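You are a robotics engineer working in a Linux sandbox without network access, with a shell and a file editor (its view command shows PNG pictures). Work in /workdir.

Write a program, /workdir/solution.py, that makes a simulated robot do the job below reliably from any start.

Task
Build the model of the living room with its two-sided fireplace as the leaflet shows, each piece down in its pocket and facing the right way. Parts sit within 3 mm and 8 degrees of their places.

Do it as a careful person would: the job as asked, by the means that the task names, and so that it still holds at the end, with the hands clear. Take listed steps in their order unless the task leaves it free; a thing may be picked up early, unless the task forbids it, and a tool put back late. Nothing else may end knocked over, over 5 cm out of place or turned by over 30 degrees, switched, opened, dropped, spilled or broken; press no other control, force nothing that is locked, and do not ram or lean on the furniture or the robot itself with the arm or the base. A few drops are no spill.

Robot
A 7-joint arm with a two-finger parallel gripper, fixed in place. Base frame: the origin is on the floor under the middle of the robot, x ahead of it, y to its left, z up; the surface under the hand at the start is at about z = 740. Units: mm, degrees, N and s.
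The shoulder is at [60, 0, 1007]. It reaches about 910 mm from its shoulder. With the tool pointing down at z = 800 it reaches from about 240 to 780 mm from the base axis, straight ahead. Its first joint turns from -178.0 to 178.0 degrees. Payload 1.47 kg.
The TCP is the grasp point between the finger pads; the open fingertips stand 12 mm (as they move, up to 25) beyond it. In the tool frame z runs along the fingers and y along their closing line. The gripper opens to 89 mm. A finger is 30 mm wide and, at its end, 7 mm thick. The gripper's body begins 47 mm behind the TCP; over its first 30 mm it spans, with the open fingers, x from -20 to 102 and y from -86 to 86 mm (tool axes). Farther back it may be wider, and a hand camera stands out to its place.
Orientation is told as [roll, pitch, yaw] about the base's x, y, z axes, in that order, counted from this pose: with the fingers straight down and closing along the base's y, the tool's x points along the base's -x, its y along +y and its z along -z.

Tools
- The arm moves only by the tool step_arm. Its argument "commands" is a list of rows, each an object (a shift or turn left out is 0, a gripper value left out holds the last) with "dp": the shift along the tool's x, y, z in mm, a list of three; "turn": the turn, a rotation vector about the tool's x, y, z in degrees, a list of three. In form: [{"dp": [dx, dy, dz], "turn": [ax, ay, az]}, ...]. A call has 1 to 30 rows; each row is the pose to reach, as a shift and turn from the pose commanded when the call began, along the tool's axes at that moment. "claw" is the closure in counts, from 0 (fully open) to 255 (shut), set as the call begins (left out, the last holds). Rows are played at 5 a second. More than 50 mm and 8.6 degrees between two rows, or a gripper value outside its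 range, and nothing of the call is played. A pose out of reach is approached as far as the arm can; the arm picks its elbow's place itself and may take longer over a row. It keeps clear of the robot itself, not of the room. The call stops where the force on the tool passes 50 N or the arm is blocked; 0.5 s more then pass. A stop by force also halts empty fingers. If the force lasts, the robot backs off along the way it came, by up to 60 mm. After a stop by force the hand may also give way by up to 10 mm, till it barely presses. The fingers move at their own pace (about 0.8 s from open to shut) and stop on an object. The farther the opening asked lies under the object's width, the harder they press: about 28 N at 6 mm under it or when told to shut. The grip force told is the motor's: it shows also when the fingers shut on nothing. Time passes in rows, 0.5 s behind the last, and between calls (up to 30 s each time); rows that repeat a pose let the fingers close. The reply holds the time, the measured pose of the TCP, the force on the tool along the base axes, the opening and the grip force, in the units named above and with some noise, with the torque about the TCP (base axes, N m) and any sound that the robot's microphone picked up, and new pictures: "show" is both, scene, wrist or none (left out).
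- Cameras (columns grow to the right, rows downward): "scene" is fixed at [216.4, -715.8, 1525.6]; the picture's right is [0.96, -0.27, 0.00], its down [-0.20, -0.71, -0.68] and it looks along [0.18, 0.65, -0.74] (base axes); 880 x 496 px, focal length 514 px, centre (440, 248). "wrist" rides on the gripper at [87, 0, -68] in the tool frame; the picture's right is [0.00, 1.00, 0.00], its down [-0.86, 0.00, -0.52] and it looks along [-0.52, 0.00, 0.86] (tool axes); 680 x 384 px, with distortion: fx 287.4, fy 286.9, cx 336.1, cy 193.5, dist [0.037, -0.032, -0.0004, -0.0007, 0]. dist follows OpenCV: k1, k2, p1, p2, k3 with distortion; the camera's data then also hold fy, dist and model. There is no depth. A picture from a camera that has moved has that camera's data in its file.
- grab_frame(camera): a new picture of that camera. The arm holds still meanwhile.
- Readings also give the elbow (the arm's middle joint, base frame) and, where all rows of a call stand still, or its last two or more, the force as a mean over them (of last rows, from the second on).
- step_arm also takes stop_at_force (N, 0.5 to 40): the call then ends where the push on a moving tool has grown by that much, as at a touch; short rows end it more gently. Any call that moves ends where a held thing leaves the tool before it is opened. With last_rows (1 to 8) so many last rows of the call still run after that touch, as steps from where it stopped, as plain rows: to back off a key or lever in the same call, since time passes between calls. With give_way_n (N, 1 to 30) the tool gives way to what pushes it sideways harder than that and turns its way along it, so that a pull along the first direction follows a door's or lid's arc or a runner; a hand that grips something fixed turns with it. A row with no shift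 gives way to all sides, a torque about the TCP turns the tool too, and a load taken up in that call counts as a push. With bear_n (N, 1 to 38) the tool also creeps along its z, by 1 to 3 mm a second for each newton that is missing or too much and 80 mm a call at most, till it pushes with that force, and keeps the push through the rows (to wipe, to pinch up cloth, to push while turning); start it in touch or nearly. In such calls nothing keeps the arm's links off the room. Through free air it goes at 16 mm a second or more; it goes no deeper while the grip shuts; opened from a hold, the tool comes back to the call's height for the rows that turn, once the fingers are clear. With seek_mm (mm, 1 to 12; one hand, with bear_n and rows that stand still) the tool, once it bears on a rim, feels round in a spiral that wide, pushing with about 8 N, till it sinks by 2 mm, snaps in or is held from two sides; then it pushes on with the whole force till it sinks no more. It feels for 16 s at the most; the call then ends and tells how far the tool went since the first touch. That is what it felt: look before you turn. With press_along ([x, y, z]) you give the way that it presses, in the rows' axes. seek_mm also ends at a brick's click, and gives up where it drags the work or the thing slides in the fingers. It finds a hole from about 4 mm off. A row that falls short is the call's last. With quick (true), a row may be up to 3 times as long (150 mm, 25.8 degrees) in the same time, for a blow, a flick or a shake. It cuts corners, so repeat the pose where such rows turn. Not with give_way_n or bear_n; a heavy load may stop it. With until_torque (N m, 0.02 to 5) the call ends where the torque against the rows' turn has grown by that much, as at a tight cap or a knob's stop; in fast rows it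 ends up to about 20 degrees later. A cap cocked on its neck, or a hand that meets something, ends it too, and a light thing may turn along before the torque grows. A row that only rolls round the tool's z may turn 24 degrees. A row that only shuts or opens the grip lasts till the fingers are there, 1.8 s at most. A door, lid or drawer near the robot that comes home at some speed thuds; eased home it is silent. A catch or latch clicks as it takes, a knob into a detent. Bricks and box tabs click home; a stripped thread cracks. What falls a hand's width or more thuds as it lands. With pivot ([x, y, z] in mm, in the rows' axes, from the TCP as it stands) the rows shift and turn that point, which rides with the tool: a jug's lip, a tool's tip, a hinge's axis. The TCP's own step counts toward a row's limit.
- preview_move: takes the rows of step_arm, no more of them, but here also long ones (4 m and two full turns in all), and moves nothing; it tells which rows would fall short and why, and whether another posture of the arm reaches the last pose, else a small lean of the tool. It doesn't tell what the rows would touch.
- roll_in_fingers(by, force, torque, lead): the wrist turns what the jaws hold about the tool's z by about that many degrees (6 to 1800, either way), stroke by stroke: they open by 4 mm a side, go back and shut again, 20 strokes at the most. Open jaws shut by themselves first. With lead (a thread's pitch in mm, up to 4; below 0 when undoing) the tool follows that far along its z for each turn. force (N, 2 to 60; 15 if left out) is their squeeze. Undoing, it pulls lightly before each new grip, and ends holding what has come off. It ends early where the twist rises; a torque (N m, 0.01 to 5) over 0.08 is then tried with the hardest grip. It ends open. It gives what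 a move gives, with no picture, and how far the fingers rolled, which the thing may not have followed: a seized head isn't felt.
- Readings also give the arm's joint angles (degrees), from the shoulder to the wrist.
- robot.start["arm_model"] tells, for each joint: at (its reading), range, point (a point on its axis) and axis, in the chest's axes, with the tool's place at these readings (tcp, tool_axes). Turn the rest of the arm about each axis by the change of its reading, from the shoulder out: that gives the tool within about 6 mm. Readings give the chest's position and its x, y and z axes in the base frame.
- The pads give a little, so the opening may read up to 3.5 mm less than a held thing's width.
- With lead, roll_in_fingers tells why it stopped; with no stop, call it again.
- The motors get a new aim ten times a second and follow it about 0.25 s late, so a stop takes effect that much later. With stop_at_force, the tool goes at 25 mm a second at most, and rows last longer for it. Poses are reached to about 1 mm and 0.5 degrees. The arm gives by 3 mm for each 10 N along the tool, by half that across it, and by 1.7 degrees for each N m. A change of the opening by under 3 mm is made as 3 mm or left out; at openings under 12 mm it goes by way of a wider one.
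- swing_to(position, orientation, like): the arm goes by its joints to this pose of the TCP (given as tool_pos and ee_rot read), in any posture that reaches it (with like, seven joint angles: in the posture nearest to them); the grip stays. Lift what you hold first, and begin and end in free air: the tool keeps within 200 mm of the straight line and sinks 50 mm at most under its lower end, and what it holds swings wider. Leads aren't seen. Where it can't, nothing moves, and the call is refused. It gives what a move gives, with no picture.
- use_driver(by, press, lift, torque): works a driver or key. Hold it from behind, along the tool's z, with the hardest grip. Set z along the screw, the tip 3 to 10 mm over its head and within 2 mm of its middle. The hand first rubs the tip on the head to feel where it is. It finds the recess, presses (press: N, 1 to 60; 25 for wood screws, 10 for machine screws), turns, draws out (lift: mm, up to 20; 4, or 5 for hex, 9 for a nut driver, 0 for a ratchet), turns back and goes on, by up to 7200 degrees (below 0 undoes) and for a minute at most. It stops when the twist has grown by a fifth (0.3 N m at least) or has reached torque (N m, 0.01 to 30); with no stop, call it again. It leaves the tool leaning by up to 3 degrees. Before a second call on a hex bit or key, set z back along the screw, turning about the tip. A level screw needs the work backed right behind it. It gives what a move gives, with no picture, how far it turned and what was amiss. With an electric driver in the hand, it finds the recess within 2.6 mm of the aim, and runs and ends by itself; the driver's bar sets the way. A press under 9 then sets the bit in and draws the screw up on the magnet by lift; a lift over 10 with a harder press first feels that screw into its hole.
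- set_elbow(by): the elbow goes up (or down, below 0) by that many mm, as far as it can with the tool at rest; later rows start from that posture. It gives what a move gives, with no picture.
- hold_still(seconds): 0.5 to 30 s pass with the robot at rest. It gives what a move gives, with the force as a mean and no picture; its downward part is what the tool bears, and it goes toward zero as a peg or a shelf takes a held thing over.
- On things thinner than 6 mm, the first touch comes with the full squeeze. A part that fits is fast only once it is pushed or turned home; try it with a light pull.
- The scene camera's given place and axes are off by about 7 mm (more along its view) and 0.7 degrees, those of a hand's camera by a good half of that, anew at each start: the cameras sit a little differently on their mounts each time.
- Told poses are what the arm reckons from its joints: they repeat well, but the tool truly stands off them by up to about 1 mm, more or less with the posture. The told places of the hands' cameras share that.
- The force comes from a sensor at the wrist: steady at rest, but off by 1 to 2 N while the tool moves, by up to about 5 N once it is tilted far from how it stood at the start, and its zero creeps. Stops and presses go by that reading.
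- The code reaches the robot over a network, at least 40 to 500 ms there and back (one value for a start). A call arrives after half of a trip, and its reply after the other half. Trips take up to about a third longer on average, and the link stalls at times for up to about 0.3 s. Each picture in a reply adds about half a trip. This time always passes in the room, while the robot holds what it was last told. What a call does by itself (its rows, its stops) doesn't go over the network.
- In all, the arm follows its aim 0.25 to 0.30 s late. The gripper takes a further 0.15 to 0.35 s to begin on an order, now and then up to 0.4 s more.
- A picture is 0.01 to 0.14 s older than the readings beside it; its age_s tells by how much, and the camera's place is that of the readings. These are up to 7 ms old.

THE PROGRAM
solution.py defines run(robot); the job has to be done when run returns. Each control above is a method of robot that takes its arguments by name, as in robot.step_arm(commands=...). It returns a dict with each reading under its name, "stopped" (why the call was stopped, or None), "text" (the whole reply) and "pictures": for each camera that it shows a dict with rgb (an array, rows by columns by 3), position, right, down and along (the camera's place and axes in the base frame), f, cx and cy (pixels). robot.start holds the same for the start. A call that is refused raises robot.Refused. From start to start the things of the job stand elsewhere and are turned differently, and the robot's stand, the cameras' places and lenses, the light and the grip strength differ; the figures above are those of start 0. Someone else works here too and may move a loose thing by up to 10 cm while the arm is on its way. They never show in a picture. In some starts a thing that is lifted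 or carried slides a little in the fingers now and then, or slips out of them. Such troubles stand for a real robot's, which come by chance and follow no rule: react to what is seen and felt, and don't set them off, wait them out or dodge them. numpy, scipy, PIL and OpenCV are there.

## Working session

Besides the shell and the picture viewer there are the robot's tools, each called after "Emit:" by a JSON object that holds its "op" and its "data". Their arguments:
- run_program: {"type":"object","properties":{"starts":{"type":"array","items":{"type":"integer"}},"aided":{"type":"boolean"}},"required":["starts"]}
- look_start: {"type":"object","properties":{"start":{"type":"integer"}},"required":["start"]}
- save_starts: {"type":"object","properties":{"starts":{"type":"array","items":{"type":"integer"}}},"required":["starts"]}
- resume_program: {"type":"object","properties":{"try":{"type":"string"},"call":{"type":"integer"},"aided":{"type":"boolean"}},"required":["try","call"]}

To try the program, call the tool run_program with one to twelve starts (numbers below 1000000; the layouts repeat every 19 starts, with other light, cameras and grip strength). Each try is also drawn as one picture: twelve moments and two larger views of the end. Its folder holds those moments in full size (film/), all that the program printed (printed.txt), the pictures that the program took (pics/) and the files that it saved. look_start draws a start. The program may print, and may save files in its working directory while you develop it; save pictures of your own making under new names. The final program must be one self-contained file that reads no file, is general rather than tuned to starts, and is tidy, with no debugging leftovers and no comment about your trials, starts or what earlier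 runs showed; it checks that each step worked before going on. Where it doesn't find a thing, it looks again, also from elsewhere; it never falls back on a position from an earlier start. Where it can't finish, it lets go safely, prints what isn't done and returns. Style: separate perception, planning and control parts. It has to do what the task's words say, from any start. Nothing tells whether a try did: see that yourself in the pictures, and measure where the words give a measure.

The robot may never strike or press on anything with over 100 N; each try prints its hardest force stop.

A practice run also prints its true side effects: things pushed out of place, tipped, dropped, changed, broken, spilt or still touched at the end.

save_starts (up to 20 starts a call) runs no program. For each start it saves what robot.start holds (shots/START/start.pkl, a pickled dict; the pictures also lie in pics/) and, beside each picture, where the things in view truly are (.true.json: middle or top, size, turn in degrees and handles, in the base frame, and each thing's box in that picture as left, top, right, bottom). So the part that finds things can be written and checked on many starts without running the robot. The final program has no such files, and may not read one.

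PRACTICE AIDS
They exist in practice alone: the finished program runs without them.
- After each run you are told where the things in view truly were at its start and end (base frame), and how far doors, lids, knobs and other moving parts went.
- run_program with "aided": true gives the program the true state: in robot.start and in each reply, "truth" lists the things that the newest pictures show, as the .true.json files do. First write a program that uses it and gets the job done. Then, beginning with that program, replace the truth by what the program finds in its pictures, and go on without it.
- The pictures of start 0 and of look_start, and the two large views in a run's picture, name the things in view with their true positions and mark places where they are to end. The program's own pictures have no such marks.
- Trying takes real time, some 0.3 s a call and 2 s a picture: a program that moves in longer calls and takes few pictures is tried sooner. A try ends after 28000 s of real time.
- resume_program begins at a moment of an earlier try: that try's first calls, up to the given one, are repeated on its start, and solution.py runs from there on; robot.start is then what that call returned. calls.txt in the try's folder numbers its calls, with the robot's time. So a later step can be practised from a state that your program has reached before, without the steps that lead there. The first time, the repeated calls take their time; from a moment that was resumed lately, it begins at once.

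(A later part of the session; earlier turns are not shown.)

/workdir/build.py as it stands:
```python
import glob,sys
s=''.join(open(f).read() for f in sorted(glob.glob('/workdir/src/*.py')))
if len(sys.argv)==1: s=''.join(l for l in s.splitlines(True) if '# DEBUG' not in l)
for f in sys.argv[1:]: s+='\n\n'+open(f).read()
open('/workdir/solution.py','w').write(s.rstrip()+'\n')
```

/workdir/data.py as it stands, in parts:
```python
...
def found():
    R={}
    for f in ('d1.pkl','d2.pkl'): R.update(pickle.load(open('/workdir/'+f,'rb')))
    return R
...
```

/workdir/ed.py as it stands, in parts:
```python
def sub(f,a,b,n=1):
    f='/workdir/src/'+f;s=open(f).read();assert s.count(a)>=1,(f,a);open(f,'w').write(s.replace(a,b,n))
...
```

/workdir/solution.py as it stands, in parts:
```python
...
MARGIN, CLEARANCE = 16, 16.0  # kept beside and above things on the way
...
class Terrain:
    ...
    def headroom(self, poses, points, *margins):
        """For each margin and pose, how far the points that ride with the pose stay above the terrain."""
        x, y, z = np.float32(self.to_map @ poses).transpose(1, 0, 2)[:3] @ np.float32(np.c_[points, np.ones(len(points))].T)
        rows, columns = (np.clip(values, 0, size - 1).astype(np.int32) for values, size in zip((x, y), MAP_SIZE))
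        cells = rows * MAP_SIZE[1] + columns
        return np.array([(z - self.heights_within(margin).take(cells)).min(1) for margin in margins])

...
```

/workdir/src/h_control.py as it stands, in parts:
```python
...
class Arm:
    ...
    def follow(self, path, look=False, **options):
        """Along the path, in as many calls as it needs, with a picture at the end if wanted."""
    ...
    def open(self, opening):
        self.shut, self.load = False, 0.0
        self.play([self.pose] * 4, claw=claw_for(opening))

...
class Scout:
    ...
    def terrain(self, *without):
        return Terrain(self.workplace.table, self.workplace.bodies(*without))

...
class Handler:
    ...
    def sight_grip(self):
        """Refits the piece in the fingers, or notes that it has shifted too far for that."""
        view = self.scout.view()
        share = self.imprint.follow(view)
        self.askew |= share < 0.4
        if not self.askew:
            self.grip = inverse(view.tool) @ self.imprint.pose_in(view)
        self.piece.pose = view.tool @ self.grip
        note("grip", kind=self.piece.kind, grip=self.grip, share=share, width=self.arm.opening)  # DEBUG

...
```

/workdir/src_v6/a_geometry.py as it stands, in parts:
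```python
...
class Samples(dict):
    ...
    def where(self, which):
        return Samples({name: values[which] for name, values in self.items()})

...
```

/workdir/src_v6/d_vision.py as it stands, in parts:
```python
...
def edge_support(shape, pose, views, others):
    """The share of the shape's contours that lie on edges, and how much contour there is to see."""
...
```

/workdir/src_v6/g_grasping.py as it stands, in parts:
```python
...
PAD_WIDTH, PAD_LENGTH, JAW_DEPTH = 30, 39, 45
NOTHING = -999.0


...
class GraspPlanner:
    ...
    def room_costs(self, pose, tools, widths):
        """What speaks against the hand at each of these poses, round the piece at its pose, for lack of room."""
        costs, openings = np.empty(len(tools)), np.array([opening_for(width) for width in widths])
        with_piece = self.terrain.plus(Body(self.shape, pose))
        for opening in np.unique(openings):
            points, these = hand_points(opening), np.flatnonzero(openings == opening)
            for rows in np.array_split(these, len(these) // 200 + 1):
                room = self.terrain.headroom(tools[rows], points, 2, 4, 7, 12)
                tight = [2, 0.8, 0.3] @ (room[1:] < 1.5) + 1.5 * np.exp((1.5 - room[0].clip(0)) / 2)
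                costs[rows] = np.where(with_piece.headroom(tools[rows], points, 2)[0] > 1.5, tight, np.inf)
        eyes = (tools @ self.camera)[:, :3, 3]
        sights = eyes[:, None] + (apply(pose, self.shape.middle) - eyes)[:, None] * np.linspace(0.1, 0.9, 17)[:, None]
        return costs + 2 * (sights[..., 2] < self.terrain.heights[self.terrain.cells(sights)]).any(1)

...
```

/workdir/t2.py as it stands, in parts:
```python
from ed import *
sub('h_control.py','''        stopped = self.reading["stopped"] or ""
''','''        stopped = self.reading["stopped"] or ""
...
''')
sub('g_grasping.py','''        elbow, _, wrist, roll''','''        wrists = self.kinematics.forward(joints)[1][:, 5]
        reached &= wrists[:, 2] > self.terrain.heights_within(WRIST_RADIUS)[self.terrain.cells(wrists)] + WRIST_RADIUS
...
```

```bash
cd /workdir && cat src/f_planning.py; cat ed.py; cat dev/askew.py
```

```text
# ======================================================================================
# Planning: what is in the way, where to look from, and how to get there
# ======================================================================================

MAP_LOW, MAP_SIZE = np.array([-720, -380]), np.array([1440, 800])
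MAX_LEAN = 58.0
MAX_ROLL = 190.0  # of the last joint, with what the elbow adds by swinging aside
FINGER_GAP = 5.0
MARGIN, CLEARANCE = 16, 16.0  # kept beside and above things on the way
SLIDE_ROOM = 10.0  # kept on top of that under a piece, which may slide down in the fingers


def block_skin(block, step):
    """Points on those faces of a part of the hand that can look downward."""
    points = lattice(*[np.linspace(low, high, int(np.ceil((high - low) / step)) + 1) for low, high in block.T])
    return points[np.isclose(points[:, 0], block[0, 0]) | np.isclose(points, block[1])[:, [0, 2]].any(1)]


@cache
def hand_points(opening):
    """The hand's outline in the tool frame; the fingertips also as they stand once they have closed on a piece."""
    fingers, closed = finger_blocks(opening), finger_blocks(max(opening - 2 * FINGER_GAP - 2, 0))
    fingers[:4, 1, 2] += closed[0, 1, 2] - fingers[0, 1, 2]
    return np.vstack([block_skin(block, 6) for block in fingers[:4]]
                     + [block_skin(block, 10) for block in (*fingers[4:], *BODY_BLOCKS)])


class Terrain:
    """The height of whatever stands on the table, on a millimetre map; what clears it can also be lifted."""

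    def __init__(self, frame, bodies):
        self.to_map = shifted(inverse(frame), np.r_[0.5 - MAP_LOW, frame[2, 3]])
        x, y = np.meshgrid(*[low + np.arange(size) for low, size in zip(MAP_LOW, MAP_SIZE)], indexing="ij", sparse=True)
        behind = y - BACK_OF_WORKPLACE
        leaflet, heaps = behind * np.where(behind > 185, 10, 1.75), np.clip(3 * behind, 0, 130) * (np.abs(x) > 250)
        furniture = 600 * (np.abs(x) > 680)
        self.heights = (np.maximum(leaflet, heaps) + furniture + frame[2, 3]).astype(np.float32)
        self.add(bodies)

    def add(self, bodies):
        for body in bodies:
            points = body.points
            np.maximum.at(self.heights, self.cells(points), points[:, 2])
        self.heights = cv2.morphologyEx(self.heights, cv2.MORPH_CLOSE, np.ones((5, 5)))
        self.widened = {}

    def plus(self, body):
        terrain = copy.copy(self)
        terrain.heights = self.heights.copy()
        terrain.add([body])
        return terrain

    def raised(self, height):
        terrain = copy.copy(self)
        terrain.heights, terrain.widened = np.maximum(self.heights, np.float32(height)), {}
        return terrain

    def cells(self, points):
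        cells = np.clip(apply(self.to_map, points)[..., :2].astype(int), 0, MAP_SIZE - 1)
        return cells[..., 0], cells[..., 1]

    def heights_within(self, margin):
        """The map of the greatest height within the margin of each place."""
        if margin not in self.widened:
            kind = cv2.MORPH_ELLIPSE if margin < 10 else cv2.MORPH_RECT
            self.widened[margin] = cv2.dilate(self.heights, cv2.getStructuringElement(kind, (2 * margin + 1,) * 2))
        return self.widened[margin]

    def headroom(self, poses, points, *margins):
        """For each margin and pose, how far the points that ride with the pose stay above the terrain."""
        x, y, z = np.float32(self.to_map @ poses).transpose(1, 0, 2)[:3] @ np.float32(np.c_[points, np.ones(len(points))].T)
        rows, columns = (np.clip(values, 0, size - 1).astype(np.int32) for values, size in zip((x, y), MAP_SIZE))
        cells = rows * MAP_SIZE[1] + columns
        return np.array([(z - self.heights_within(margin).take(cells)).min(1) for margin in margins])

    def room_round(self, places, free):
        """How far each place is from the nearest cell of the map that is not free."""
        return ndimage.distance_transform_edt(free[::2, ::2])[tuple(np.array(self.cells(places)) // 2)] * 2


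def edge_hazard(table, places):
    """From 1 upward, how likely a piece that falls at these places is to go over the table's edge or under the leaflet."""
    return 1 + ((apply(inverse(table), places)[:, 1] - 25) / 100) ** 4


def parking_spots(workplace, terrain, shape, count):
    """Level, free places for the shape, with as much room round them as can be had and well within reach."""
    places = apply(workplace.table, lattice(np.arange(-520, 521, 8), np.arange(-124, 141, 8), [0]))
    places[:, 2] = workplace.ground(places)
    level = terrain.room_round(places, cv2.morphologyEx(terrain.heights, cv2.MORPH_GRADIENT, np.ones((3, 3))) < 2)
    open_round = terrain.room_round(places, terrain.heights < workplace.table[2, 3] + PLATE_SIZE[2] + 2)
    merit = (np.minimum(level - shape.radius, 25) + 0.5 * np.minimum(open_round, 150)
             - 0.15 * np.abs(np.linalg.norm(places[:, :2], axis=1) - 500) - 8 * edge_hazard(workplace.table, places))
    taken = workplace.plate.covers(places) | (terrain.heights[terrain.cells(places)] > places[:, 2] + 2)
    merit[taken | (level < np.linalg.norm(shape.high[:2]) + 6)] = -np.inf
    spots = []
    while len(spots) < count and np.isfinite(merit.max()):
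        spots.append(places[merit.argmax()])
        merit[np.linalg.norm(places - spots[-1], axis=1) < 150] = -np.inf
    return spots


def milestones(corners):
    return np.r_[0, np.cumsum(np.linalg.norm(np.diff(corners, axis=0), axis=1) + 1e-6)]


def along(corners, shares):
    """The places at these shares of the way through the corners."""
    marks = milestones(corners)
    return np.transpose([np.interp(shares * marks[-1], marks, values) for values in np.transpose(corners)])


def glide(start, goal, step=40.0, about=0.0, via=(), via_leans=()):
    """Poses on the straight way to the goal, short enough for rows; the hand yaws by roughly the given angle."""
    (yaw, lean), (end_yaw, end_lean) = split_turn(start[:3, :3]), split_turn(goal[:3, :3])
    spin, places, leans = about + wrap(end_yaw - yaw - about), [start[:3, 3], *via, goal[:3, 3]], [lean, *via_leans, end_lean]
    count = int(max(milestones(places)[-1] / step, (abs(spin) + 1.1 * milestones(leans)[-1]) / 7.8)) + 1
    shares, poses = np.arange(1, count + 1) / count, np.tile(np.eye(4), (count, 1, 1))
    poses[:, :3, :3], poses[:, :3, 3] = hand_turn(yaw + shares * spin, along(leans, shares)), along(places, shares)
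    return list(poses)


def at_height(pose, height):
    return shifted(pose, UP * (height - pose[2, 3]))


class Navigator:
    """Finds reachable, free hand poses and the ways between them."""

    def __init__(self, kinematics, table):
        self.kinematics, self.table = kinematics, table
        self.waypoints = apply(table, lattice(np.arange(-420, 421, 70), np.arange(-125, 116, 60), [0]))

    def reaches(self, path, roll):
        """Whether the arm can follow the path when its last joint starts from that angle."""
        joints, reached = self.kinematics.solve(path)
        joints[:, 6] = np.unwrap(np.r_[roll, joints[:, 6]], period=360)[1:]
        return reached.all() and np.all(np.abs(joints[:, 6]) < MAX_ROLL) and np.all(np.abs(np.diff(joints, axis=0)) < 35)

    def ways(self, terrain, start, goal, spin, points, laden, via_leans):
        """Ways that clear the terrain, straight or by a waypoint: low, short and, if laden, far from the edge first."""
        ends, options = np.array([start[:3, 3], goal[:3, 3]]), []
        waypoints = self.waypoints * [1, 1, 0] + UP * ends[:, 2].mean()
        detours = np.linalg.norm(waypoints[:, None] - ends, axis=2).sum(1) - np.linalg.norm(ends[1] - ends[0])
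        for via in [[]] + [[waypoint] for waypoint in waypoints[np.argsort(detours)[:36 if laden else 8]]]:
            way = np.array([start] + glide(start, goal, 20 if laden else 32, spin, via, via_leans))
            needed = way[:, 2, 3] + np.maximum(CLEARANCE + laden * SLIDE_ROOM - terrain.headroom(way, points, MARGIN)[0], 0)
            needed = np.where(needed > way[:, 2, 3], needed, 0)
            needed = np.maximum(ndimage.maximum_filter1d(needed, 3), way[:, 2, 3])
            way[:, 2, 3] = np.minimum(np.maximum.accumulate(needed), np.maximum.accumulate(needed[::-1])[::-1])
            hazard = (way[:, 2, 3] - self.table[2, 3]) ** 2 * (edge_hazard(self.table, way[:, :3, 3]) if laden else 1)
            options.append(((milestones(way[:, :2, 3])[-1] + 150) * hazard.mean(), way))
        return [way for _, way in sorted(options, key=itemgetter(0))]

    def route(self, terrain, start, roll, goal, points, laden):
        """The best way that the arm can take, if need be with the hand upright in between; None if there is none."""
        first, last = self.kinematics.solve([start, goal])[0]
        spin = (last[0] - first[0]) - (last[6] - roll - wrap(first[6] - roll))
        for via_leans in ([], [0 * UP]):
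            for way in self.ways(terrain, start, goal, spin, points, laden, via_leans):
                path = [pose for a, b in itertools.pairwise([start, *way, goal]) for pose in glide(a, b, 22 if laden else 42)]
                if self.reaches(path, roll):
                    return path
        return None

    def viewpoint(self, terrain, camera, target, eye, preferred_yaw=None):
        """The hand pose, leaning as little as it can, that puts the camera at the eye, facing the target."""
        along = unit(target - eye)
        right = unit(np.cross(along, direction(45) + UP))
        poses = np.array([make_pose(eye, np.c_[right, np.cross(along, right), along] @ turn(UP * roll)) @ inverse(camera)
                          for roll in range(0, 360, 12)])
        cost = angle_between(poses[:, :3, 2], -UP)
        joints, usable = self.kinematics.solve(poses)
        usable &= (cost < MAX_LEAN) & (np.abs(joints[:, 6]) < 160) & (joints[:, 3] > 45)
        usable &= terrain.headroom(poses, hand_points(FULL_OPENING), MARGIN)[0] > CLEARANCE
        if preferred_yaw is not None:
            cost += 0.1 * np.abs(wrap(heading(-poses[:, :3, 0].T) - preferred_yaw))
        return poses[np.where(usable, cost, np.inf).argmin()] if usable.any() else None

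    def tour(self, terrain, camera, frame, stations, start):
        """Viewpoints, in a handy order, for rows of target x and y, bearing, angle from the vertical and distance."""
        poses = []
        for x, y, bearing, slant, distance in stations:
            target, bearing = apply(frame, [x, y, 22]), bearing + heading(frame[:3, 0])
            for swerve, share in ((0, 1), (20, 1), (-20, 1), (0, 0.6), (45, 0.8), (-45, 0.8)):
                angle = np.radians(slant * share)
                eye = target + distance * (np.sin(angle) * direction(bearing + swerve) + np.cos(angle) * UP)
                pose = self.viewpoint(terrain, camera, target, eye, bearing + 180)
                if pose is not None:
                    poses.append(pose)
                    break
        wrist = self.kinematics.solve([start] + poses)[0][:, 6]
        return [poses[i] for i in np.argsort(wrist[1:] * -np.sign(wrist[0]))]


def sub(f,a,b,n=1):
    f='/workdir/src/'+f;s=open(f).read();assert s.count(a)>=1,(f,a);open(f,'w').write(s.replace(a,b,n))
def between(f,a,b,new):
    f='/workdir/src/'+f;s=open(f).read();i=s.index(a);j=s.index(b,i) if b else len(s);open(f,'w').write(s[:i]+new+s[j:])
_take=Handler.take
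TODO={'window','television','firebox','armchair','media unit','lamp','seat','ottoman'}
def take(self,check):
    _take(self,check)
    arm=self.arm
    if self.piece.kind not in TODO or not self.transfer.step: return
    rng=np.random.default_rng(len(CALLS))
    up=arm.pose;down=shifted(up,-12*UP);z=tip_length(self.transfer.width)-12
    for th in sorted(rng.uniform(18,55,8)*rng.choice([-1,1],8),key=lambda a:-abs(a))[1:]:
        t=shifted(down@make_pose([0,0,z],turn([0,th,0]))@make_pose([0,0,-z]),4*UP)
        if angle_between(t[:3,2],-UP)<58 and np.isfinite(self.planner.room_costs(self.transfer.source,t[None],[self.transfer.width])[0]+self.planner.reach_costs(t[None])[0]): break
    else: return
    TODO.remove(self.piece.kind)
    arm.creep(down,2,3);arm.open(self.opening);arm.follow(glide(arm.pose,t));arm.grip()
    arm.creep(shifted(arm.pose,40*UP),4,8);arm.follow(glide(arm.pose,shifted(down,45*UP)));arm.load=arm.opening if arm.opening>2 else self.transfer.width
    note('setback',why=f'SWUNG {self.piece.kind} {th:.0f}')
Handler.take=take
print=lambda *s,_p=print:_p(*s) if "looking again" not in str(s) else None
```

```bash
cd /workdir && sed -n 185,247p src/d_vision.py
```

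```text
        if not found:
            break
        edges = Samples.joined(found)
        rows = twist_rows(apply(pose, edges.point), edges.gradient, shifted(frame, frame[:3, :3] @ twist[:3]))
        step = np.zeros(6)
        for scale in reach * np.array([1.5, 0.8, 0.5, 0.35]):
            weighted = rows.T * edges.weight * robust_weights(edges.offset - rows @ step, scale)
            step = np.linalg.solve(weighted @ rows + prior, weighted @ edges.offset - prior @ twist)
        twist += step
        pose = moved_in(frame, twist, start)
    return pose


def edge_support(shape, pose, views, others):
    """The share of the shape's contours that lie on edges, and how much contour there is to see."""
    found, expected = 0.0, 1e-6
    for view in views:
        contours = visible_contours(view, shape, pose, others)
        if contours.count:
            edges = find_edges(view, contours, pose, 2.5)
            found += edges.weight @ np.exp(-0.5 * (edges.offset / 0.9) ** 2)
            expected += edges.expected.sum()
    return found / expected, expected


class Imprint:
    """Stands in for a held piece's shape: its contours just as they showed when the fingers had closed on it."""

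    def __init__(self, shape, pose, view, others):
        frame = make_pose(apply(pose, shape.middle), view.tool[:3, :3])
        pose = fit_pose(shape, pose, [view], others, [0.3, 0.8, 0.15, 1.2, 0.3, 1], (5, 4, 3, 2, 2), frame)
        marks = visible_contours(view, shape, pose, others)
        found = find_edges(view, marks, pose, 3)
        onto_edges = found.gradient * (found.offset / dot(found.gradient, found.gradient))[:, None]
        marks["point"] = marks.point + onto_edges @ pose[:3, :3]
        self.marks, self.edges, self.middle = marks.where(found.strength > 0.3), shape.edges, shape.middle
        self.before_camera, self.round = inverse(view.pose) @ pose, not shape.folds

    def contours(self, _eye):
        return self.marks

    def pose_in(self, view):
        return view.pose @ self.before_camera

    def follow(self, view):
        """Refits the piece, which may have slid and tipped between the pads, and gives the share of its contours found."""
        pose, downward = self.pose_in(view), -view.tool[2, :3]
        frame = view.tool @ make_pose(10 * UP, turn([0, heading(downward[[2, 0]]), 0]))
        slides = lattice([0], [0], range(-8, 35, 2), [0], [0], [0])
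        tips = lattice([0], [0], range(-6, 34, 3), [0], (-6, 0, 6), [0])
        # Unmoved, slid, or slid and tipped: the moves to start from, their freedom, and by how much they have to fit better.
        cases = [(np.zeros((1, 6)), [0.1, 0.3, 0.1, 0.2, 0.05, 0.4], 0),
                 (slides, [0.1, 0.3, 3, 0.2, 0.1, 0.5], 0.08),
                 (tips, [1.5, 0.3, 3, 4 if self.round else 0.2, 3, 0.5], 0.17)]
        options = [(fit_pose(self, moved_in(frame, move, pose), [view], [], freedom, (5, 3, 2, 2), frame), handicap)
                   for moves, freedom, handicap in cases for move in moves]
        best, _ = max(options, key=lambda option: edge_support(self, option[0], [view], [])[0] - option[1])
        S = [edge_support(self, o, [view], [])[0] for o, _ in options]  # DEBUG
        note("held", kept=S[0], slid=max(S[1:23]), tipped=max(S[23:]), by=twist_between(np.eye(4), inverse(frame) @ best @ inverse(pose) @ frame))  # DEBUG
        self.before_camera = inverse(view.pose) @ best
        return edge_support(self, best, [view], [])[0]
```

```bash
cd /workdir && export OMP_NUM_THREADS=1 OPENBLAS_NUM_THREADS=1 && cp -r src src_v7 && python3 - <<'E'
from ed import *
sub('d_vision.py','''"""Refits the piece, which may have slid and tipped between the pads, and gives the share of its contours found."""''','''"""Refits the piece, which may have slid and tipped between the pads, and tells how well that fits, up to 1."""''')
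sub('d_vision.py','''        best, _ = max(options, key=lambda option: edge_support(self, option[0], [view], [])[0] - option[1])
''','''        merit, best = max(((edge_support(self, fitted, [view], [])[0] - handicap, fitted) for fitted, handicap in options),
                          key=itemgetter(0))
''')
sub('d_vision.py','''        return edge_support(self, best, [view], [])[0]
''','''        return merit
''')
sub('h_control.py','''        share = self.imprint.follow(view)
        self.askew |= share < 0.4
''','''        merit = self.imprint.follow(view)
        self.askew |= merit < 0.42
''')
sub('h_control.py','share=share','share=merit')
sub('g_grasping.py','''                room = self.terrain.headroom(tools[rows], points, 2, 4, 7, 12)
                tight = [2, 0.8, 0.3] @ (room[1:] < 1.5) + 1.5 * np.exp((1.5 - room[0].clip(0)) / 2)
                costs[rows] = np.where(with_piece.headroom(tools[rows], points, 2)[0] > 1.5, tight, np.inf)
''','''                room = self.terrain.headroom(tools[rows], points, 2, 4, 7, 12, MARGIN)
                tight = [2, 0.8, 0.3] @ (room[1:4] < 1.5) + 1.5 * np.exp((1.5 - room[0].clip(0)) / 2)
                free = (with_piece.headroom(tools[rows], points, 2)[0] > 1.5) & (room[4] > -MAX_DESCENT)
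                costs[rows] = np.where(free, tight, np.inf)
''')
sub('g_grasping.py','''NOTHING = -999.0
''','''MAX_DESCENT = 150.0  # of the hand, down the side of something tall
NOTHING = -999.0
''')
E
python3 build.py dev/log.py dev/askew.py; python3 -c "import ast;ast.parse(open('solution.py').read())"; grep -n "itemgetter" src/a_geometry.py; df -h /workdir | tail -1; free -m
```

```text
14:from operator import itemgetter
/dev/vda        252G   19G   63G  24% /
               total        used        free      shared  buff/cache   available
Mem:            3984         444        1849          13        1986        3539
Swap:              0           0           0
```

Emit:
{"op": "run_program", "data": {"starts": [321,312]}}

```text
start 321: the program ran to its end; ended at 1856 s after 566 calls; force stops 0; side effects: none; picture: runs/032_start321/film.png
truly, at the start (base frame, mm): model hearth middle [487.0, 172.0, 753.0], turned 6.0 degrees; model log fire middle [380.0, 207.0, 760.0], turned 173.0 degrees; model firebox middle [537.0, -311.0, 774.0], turned 4.0 degrees; model mantel middle [418.0, -352.0, 750.0], turned 178.0 degrees; model chimney middle [602.0, -480.0, 768.0], turned 7.0 degrees; model sofa corner middle [320.0, 286.0, 766.0], turned -83.0 degrees; model sofa seat middle [318.0, 179.0, 766.0], turned -158.0 degrees; model sofa seat middle [407.0, 142.0, 766.0], turned -90.0 degrees; model coffee table middle [480.0, 286.0, 757.0], turned 0.0 degrees; model media unit middle [557.0, 271.0, 758.0], turned -84.0 degrees; model television middle [524.0, -427.0, 767.0], turned -145.0 degrees; model ottoman middle [326.0, 115.0, 758.0], turned -20.0 degrees; model ottoman middle [351.0, -376.0, 758.0], turned -152.0 degrees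; model armchair middle [420.0, 293.0, 771.0], turned 33.0 degrees; model armchair middle [386.0, -482.0, 771.0], turned -26.0 degrees; model pedestal table middle [400.0, -564.0, 760.0], turned 4.0 degrees
truly, at the end (base frame, mm): model hearth middle [474.0, -125.0, 763.0], turned -86.0 degrees; model log fire middle [474.0, -126.0, 782.0], turned 94.0 degrees; model firebox middle [474.0, -126.0, 798.0], turned -86.0 degrees; model mantel middle [475.0, -126.0, 818.0], turned -87.0 degrees; model chimney middle [475.0, -125.0, 846.0], turned 93.0 degrees; model sofa corner middle [371.0, 32.0, 776.0], turned -86.0 degrees; model sofa seat middle [374.0, -15.0, 776.0], turned -87.0 degrees; model sofa seat middle [418.0, 35.0, 776.0], turned -176.0 degrees; model coffee table middle [456.0, -34.0, 767.0], turned 94.0 degrees; model media unit middle [564.0, 4.0, 768.0], turned 94.0 degrees; model television middle [564.0, 4.0, 799.0], turned -86.0 degrees; model ottoman middle [398.0, -187.0, 768.0], turned -121.0 degrees; model ottoman middle [520.0, -180.0, 768.0], turned -33.0 degrees; model armchair middle [402.0, -243.0, 781.0], turned 3.0 degrees; model armchair middle [523.0, -235.0, 781.0], turned 4.0 degrees; model pedestal table middle [462.0, -233.0, 775.0], turned 30.0 degrees
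The model is built.

start 312: the program ran to its end; ended at 1933 s after 640 calls; force stops 0; side effects: none; picture: runs/032_start312/film.png
truly, at the start (base frame, mm): model hearth middle [494.0, 144.0, 753.0], turned -1.0 degrees; model log fire middle [436.0, 173.0, 760.0], turned 166.0 degrees; model firebox middle [439.0, -405.0, 776.0], turned -134.0 degrees; model mantel middle [349.0, -410.0, 750.0], turned 173.0 degrees; model chimney middle [481.0, -541.0, 768.0], turned -6.0 degrees; model sofa corner middle [342.0, 278.0, 766.0], turned -90.0 degrees; model sofa seat middle [335.0, 203.0, 766.0], turned -96.0 degrees; model sofa seat middle [411.0, 125.0, 766.0], turned -97.0 degrees; model coffee table middle [497.0, 238.0, 757.0], turned 30.0 degrees; model media unit middle [576.0, 234.0, 758.0], turned -91.0 degrees; model television middle [425.0, -512.0, 767.0], turned 70.0 degrees; model ottoman middle [333.0, 128.0, 758.0], turned -93.0 degrees; model ottoman middle [269.0, -431.0, 758.0], turned 122.0 degrees; model armchair middle [420.0, 273.0, 771.0], turned -88.0 degrees; model armchair middle [262.0, -572.0, 771.0], turned 169.0 degrees; model pedestal table middle [258.0, -506.0, 765.0], turned -74.0 degrees
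truly, at the end (base frame, mm): model hearth middle [442.0, -163.0, 763.0], turned -96.0 degrees; model log fire middle [441.0, -162.0, 782.0], turned 84.0 degrees; model firebox middle [442.0, -163.0, 798.0], turned 84.0 degrees; model mantel middle [442.0, -163.0, 818.0], turned -98.0 degrees; model chimney middle [442.0, -163.0, 846.0], turned 82.0 degrees; model sofa corner middle [363.0, 8.0, 776.0], turned -95.0 degrees; model sofa seat middle [359.0, -38.0, 776.0], turned -95.0 degrees; model sofa seat middle [411.0, 4.0, 776.0], turned 175.0 degrees; model coffee table middle [438.0, -71.0, 767.0], turned 84.0 degrees; model media unit middle [551.0, -49.0, 768.0], turned 85.0 degrees; model television middle [550.0, -49.0, 799.0], turned -95.0 degrees; model ottoman middle [356.0, -212.0, 768.0], turned 132.0 degrees; model ottoman middle [478.0, -223.0, 768.0], turned 114.0 degrees; model armchair middle [351.0, -268.0, 781.0], turned -6.0 degrees; model armchair middle [472.0, -279.0, 781.0], turned -6.0 degrees; model pedestal table middle [413.0, -268.0, 775.0], turned -57.0 degrees
The model is built.
```

```bash
cd /workdir && export OMP_NUM_THREADS=1 OPENBLAS_NUM_THREADS=1; python3 brief.py 032_start321 032_start312 | cut -c1-2500
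```

```text
== 032_start321 566
[27 hearth] [41 fire] [53 firebox] 
  66 SETBACK SWUNG firebox 38 SLID(67 0.03>0.50>0.60 [  1.9  -1.   -0.  -14.8]) 
  83 SETBACK firebox: the piece has turned in the fingers FOUND(firebox 0.55 tilt0 [-506.  -54.   31.]) [95 firebox] [111 mantel] [127 chimney] [141 corner] [152 seat] 
  166 SETBACK SWUNG seat 41 SLID(167 0.13>0.33>0.32 [-0.  -9.6 -0.   0. ]) 
  176 SETBACK seat: the piece has turned in the fingers FOUND(seat 0.76 tilt0 [-498.  -77.   21.]) [184 seat] [199 seat] [212 media u] 
  224 SETBACK SWUNG media unit -48 SLID(226 0.03>0.22>0.40 [ 1.7 13.8 -0.   6.8]) SLID(227 0.14>0.23>0.37 [ 0.2 24.7  0.   3.5]) 
  235 SETBACK media unit: the piece has turned in the fingers FOUND(media unit 0.84 tilt0 [-529.  -65.   13.]) [244 media u] [259 coffee ] [276 televis] [287 armchai] 
  300 SETBACK SWUNG armchair -42 SLID(301 0.00>0.52>0.67 [ 0.  23.3  0.  -5.4]) SLID(303 0.52>0.51>0.73 [-1.   1.7  0.   3. ]) 
  316 SETBACK armchair: the piece did not touch down FOUND(armchair 0.64 tilt0 [-542.  -75.   26.]) [324 armchai] [339 armchai] [354 ottoman] 
  366 SETBACK SWUNG ottoman 35 SLID(367 0.11>0.36>0.48 [-0.2 -2.1 -0.1 -8.8]) 
  376 SETBACK ottoman: the piece has turned in the fingers FOUND(ottoman 0.79 tilt0 [-483.  -42.   13.]) [383 ottoman] [398 ottoman] [418 pedesta] [432 vase>park] [445 vase>park lean53] [461 vase] [474 window] [485 lamp] 
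  497 SETBACK SWUNG lamp 48 SLID(499 0.03>0.29>0.37 [ 0.  26.5 -0.3  0. ]) SLID(501 0.05>0.14>0.16 [ 0.  10.4  0.   0. ]) 
  509 SETBACK lamp: the piece has turned in the fingers FOUND(lamp 0.72 tilt90 [-499.  -43.   13.]) [518 lamp>park lean30] [532 lamp] [547 plant]
== 032_start312 640
[26 hearth] [39 fire] [50 firebox] 
  62 SETBACK SWUNG firebox -40 SLID(63 0.08>0.33>0.36 [-0. -9. -0. -0.]) 
  73 SETBACK firebox: the piece has turned in the fingers FOUND(firebox 0.67 tilt90 [-515.    0.   15.]) [81 firebox>park] [95 firebox>park lean30] SLID(105 0.08>0.41>0.68 [2.7 1.  0.  1.2]) [110 firebox] SLID(119 0.20>0.72>0.72 [-0.   5.1 -0.  -0. ]) [128 mantel] [150 chimney] [164 corner] [178 seat] 
  189 SETBACK SWUNG seat 21 SLID(190 0.11>0.33>0.49 [-2.8 -4.6  0.   9.2]) 
  201 SETBACK seat: the piece has turned in the fingers FOUND(seat 0.79 tilt0 [-518.    9.   21.]) [208 seat] [224 seat] 
  234 SETBACK seat: the piece slipped in the fingers or out of them FOUND(seat 0.76 tilt0 [-276.  -11.   26.]) [241 seat] [258 media u] 
  272 SETBACK SWUNG media unit -35 SLID(274 0.07>0.22>0.35 [-1.5 38.2  0.  -6.8]) SLID(275 0.13>0.30>0.39 [-0.  25.4  0.1 -0. ]) 
  283 SETBACK media unit: the piece has turned in the fingers FOUND(media unit 0.81 tilt0 [-535.    5.   13.]) [290 media u] [303 coffee ] [314 televis] 
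  329 SETBACK SWUNG television 28 SLID(331 0.30>0.45>0.48 [ 0. 18.  0.  0.]) 
  340 SETBACK television: the piece has turned in the fingers FOUND(television 0.69 tilt0 [-522.   29.   22.]) [347 televis] [364 armchai] 
  379 SETBACK SWUNG armchair 46 SLID(381 0.12>0.31>0.44 [-2.3 24.8 -0.   2.4]) 
  393 SETBACK armchair: the piece has turned in the fingers FOUND(armchair 0.77 tilt90 [-518.   46.   18.]) [402 armchai] [418 armchai>park lean30] [432 armchai] [448 ottoman] [461 ottoman] 
  474 SETBACK SWUNG ottoman -43 SLID(476 0.18>0.32>0.50 [-0.3 32.8 -1.1  5.8]) SLID(478 0.08>0.17>0.25 [-0.  -9.2 -0.  -0. ]) 
  487 SETBACK ottoman: the piece has turned in the fingers FOUND(ottoman 0.81 tilt0 [-550.  -46.   13.]) [494 ottoman] [514 pedesta] [525 vase] [541 window] 
  555 SETBACK SWUNG window -21 SLID(556 0.22>0.29>0.88 [ 0.6  2.1 -0.2 19.9]) [564 lamp] 
  576 SETBACK SWUNG lamp -23 SLID(578 0.14>0.37>0.47 [-0.4  7.9  0.7  8.6]) SLID(581 0.37>0.37>0.61 [-0.3 -2.4 -0.3  9.6]) 
  587 SETBACK lamp: the piece has turned in the fingers FOUND(lamp 0.73 tilt90 [305. -51.  18.]) [594 lamp>park lean60] [608 lamp] [623 plant]
```

```bash
cd /workdir && export OMP_NUM_THREADS=1 OPENBLAS_NUM_THREADS=1 && python3 build.py; python3 unused.py; wc solution.py; grep -n "DEBUG\|note(\|open(" solution.py; cp solution.py final_candidate2.py; cp -r src src_v8; cat pm.py; cat keep.sh; cat endview.py
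```

```text
def run
2261 lines; >120: 42 >130: 0 max 126
[]
  2261  13653 118288 solution.py
1875:    def open(self, opening):
1885:            self.open(opening_for(self.opening))
2172:        self.arm.open(self.opening)
import sys,glob
from mont import mont
r,a,b=sys.argv[1],int(sys.argv[2]),int(sys.argv[3])
fs=[f for f in sorted(glob.glob(f'keep/{r}/*_wrist.png')) if a<=int(f.split('/')[-1][:3])<=b]
mont(fs[:12],'v/a.png',3,.75,[f.split('/')[-1][:3] for f in fs]);print(len(fs))
for d in runs/$1_*; do k=keep/$(basename $d); mkdir -p $k; cp $d/pics/*_wrist.png $k/; done
from show import *
ims=[];lab=[]
for run in sys.argv[1:]:
    d,LOG,CALLS,st=load(run);table=ev(LOG,'stock',9999)['table']
    cs=[c for c in range(len(CALLS),0,-1) if 'wrist' in CALLS[c-1][2]['pictures']][:7]
    vs=[rview(d,LOG,CALLS,c) for c in cs]
    v=min(vs,key=lambda v:apply(inverse(table),v.eye)[1])
    g=apply(table,lattice(np.arange(-200,200,.66),np.arange(220,-150,-.66),[20])).reshape(607,-1,3).transpose(1,0,2)
    ims.append(np.clip(sample(v.image,v.project(g)),0,255)[...,::-1].astype(np.uint8));lab.append(run)
mont(ims,'v/a.png',3,.8,lab)
```

```bash
cd /workdir; cmp solution.py final_candidate2.py && echo same
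```

```text
same
```

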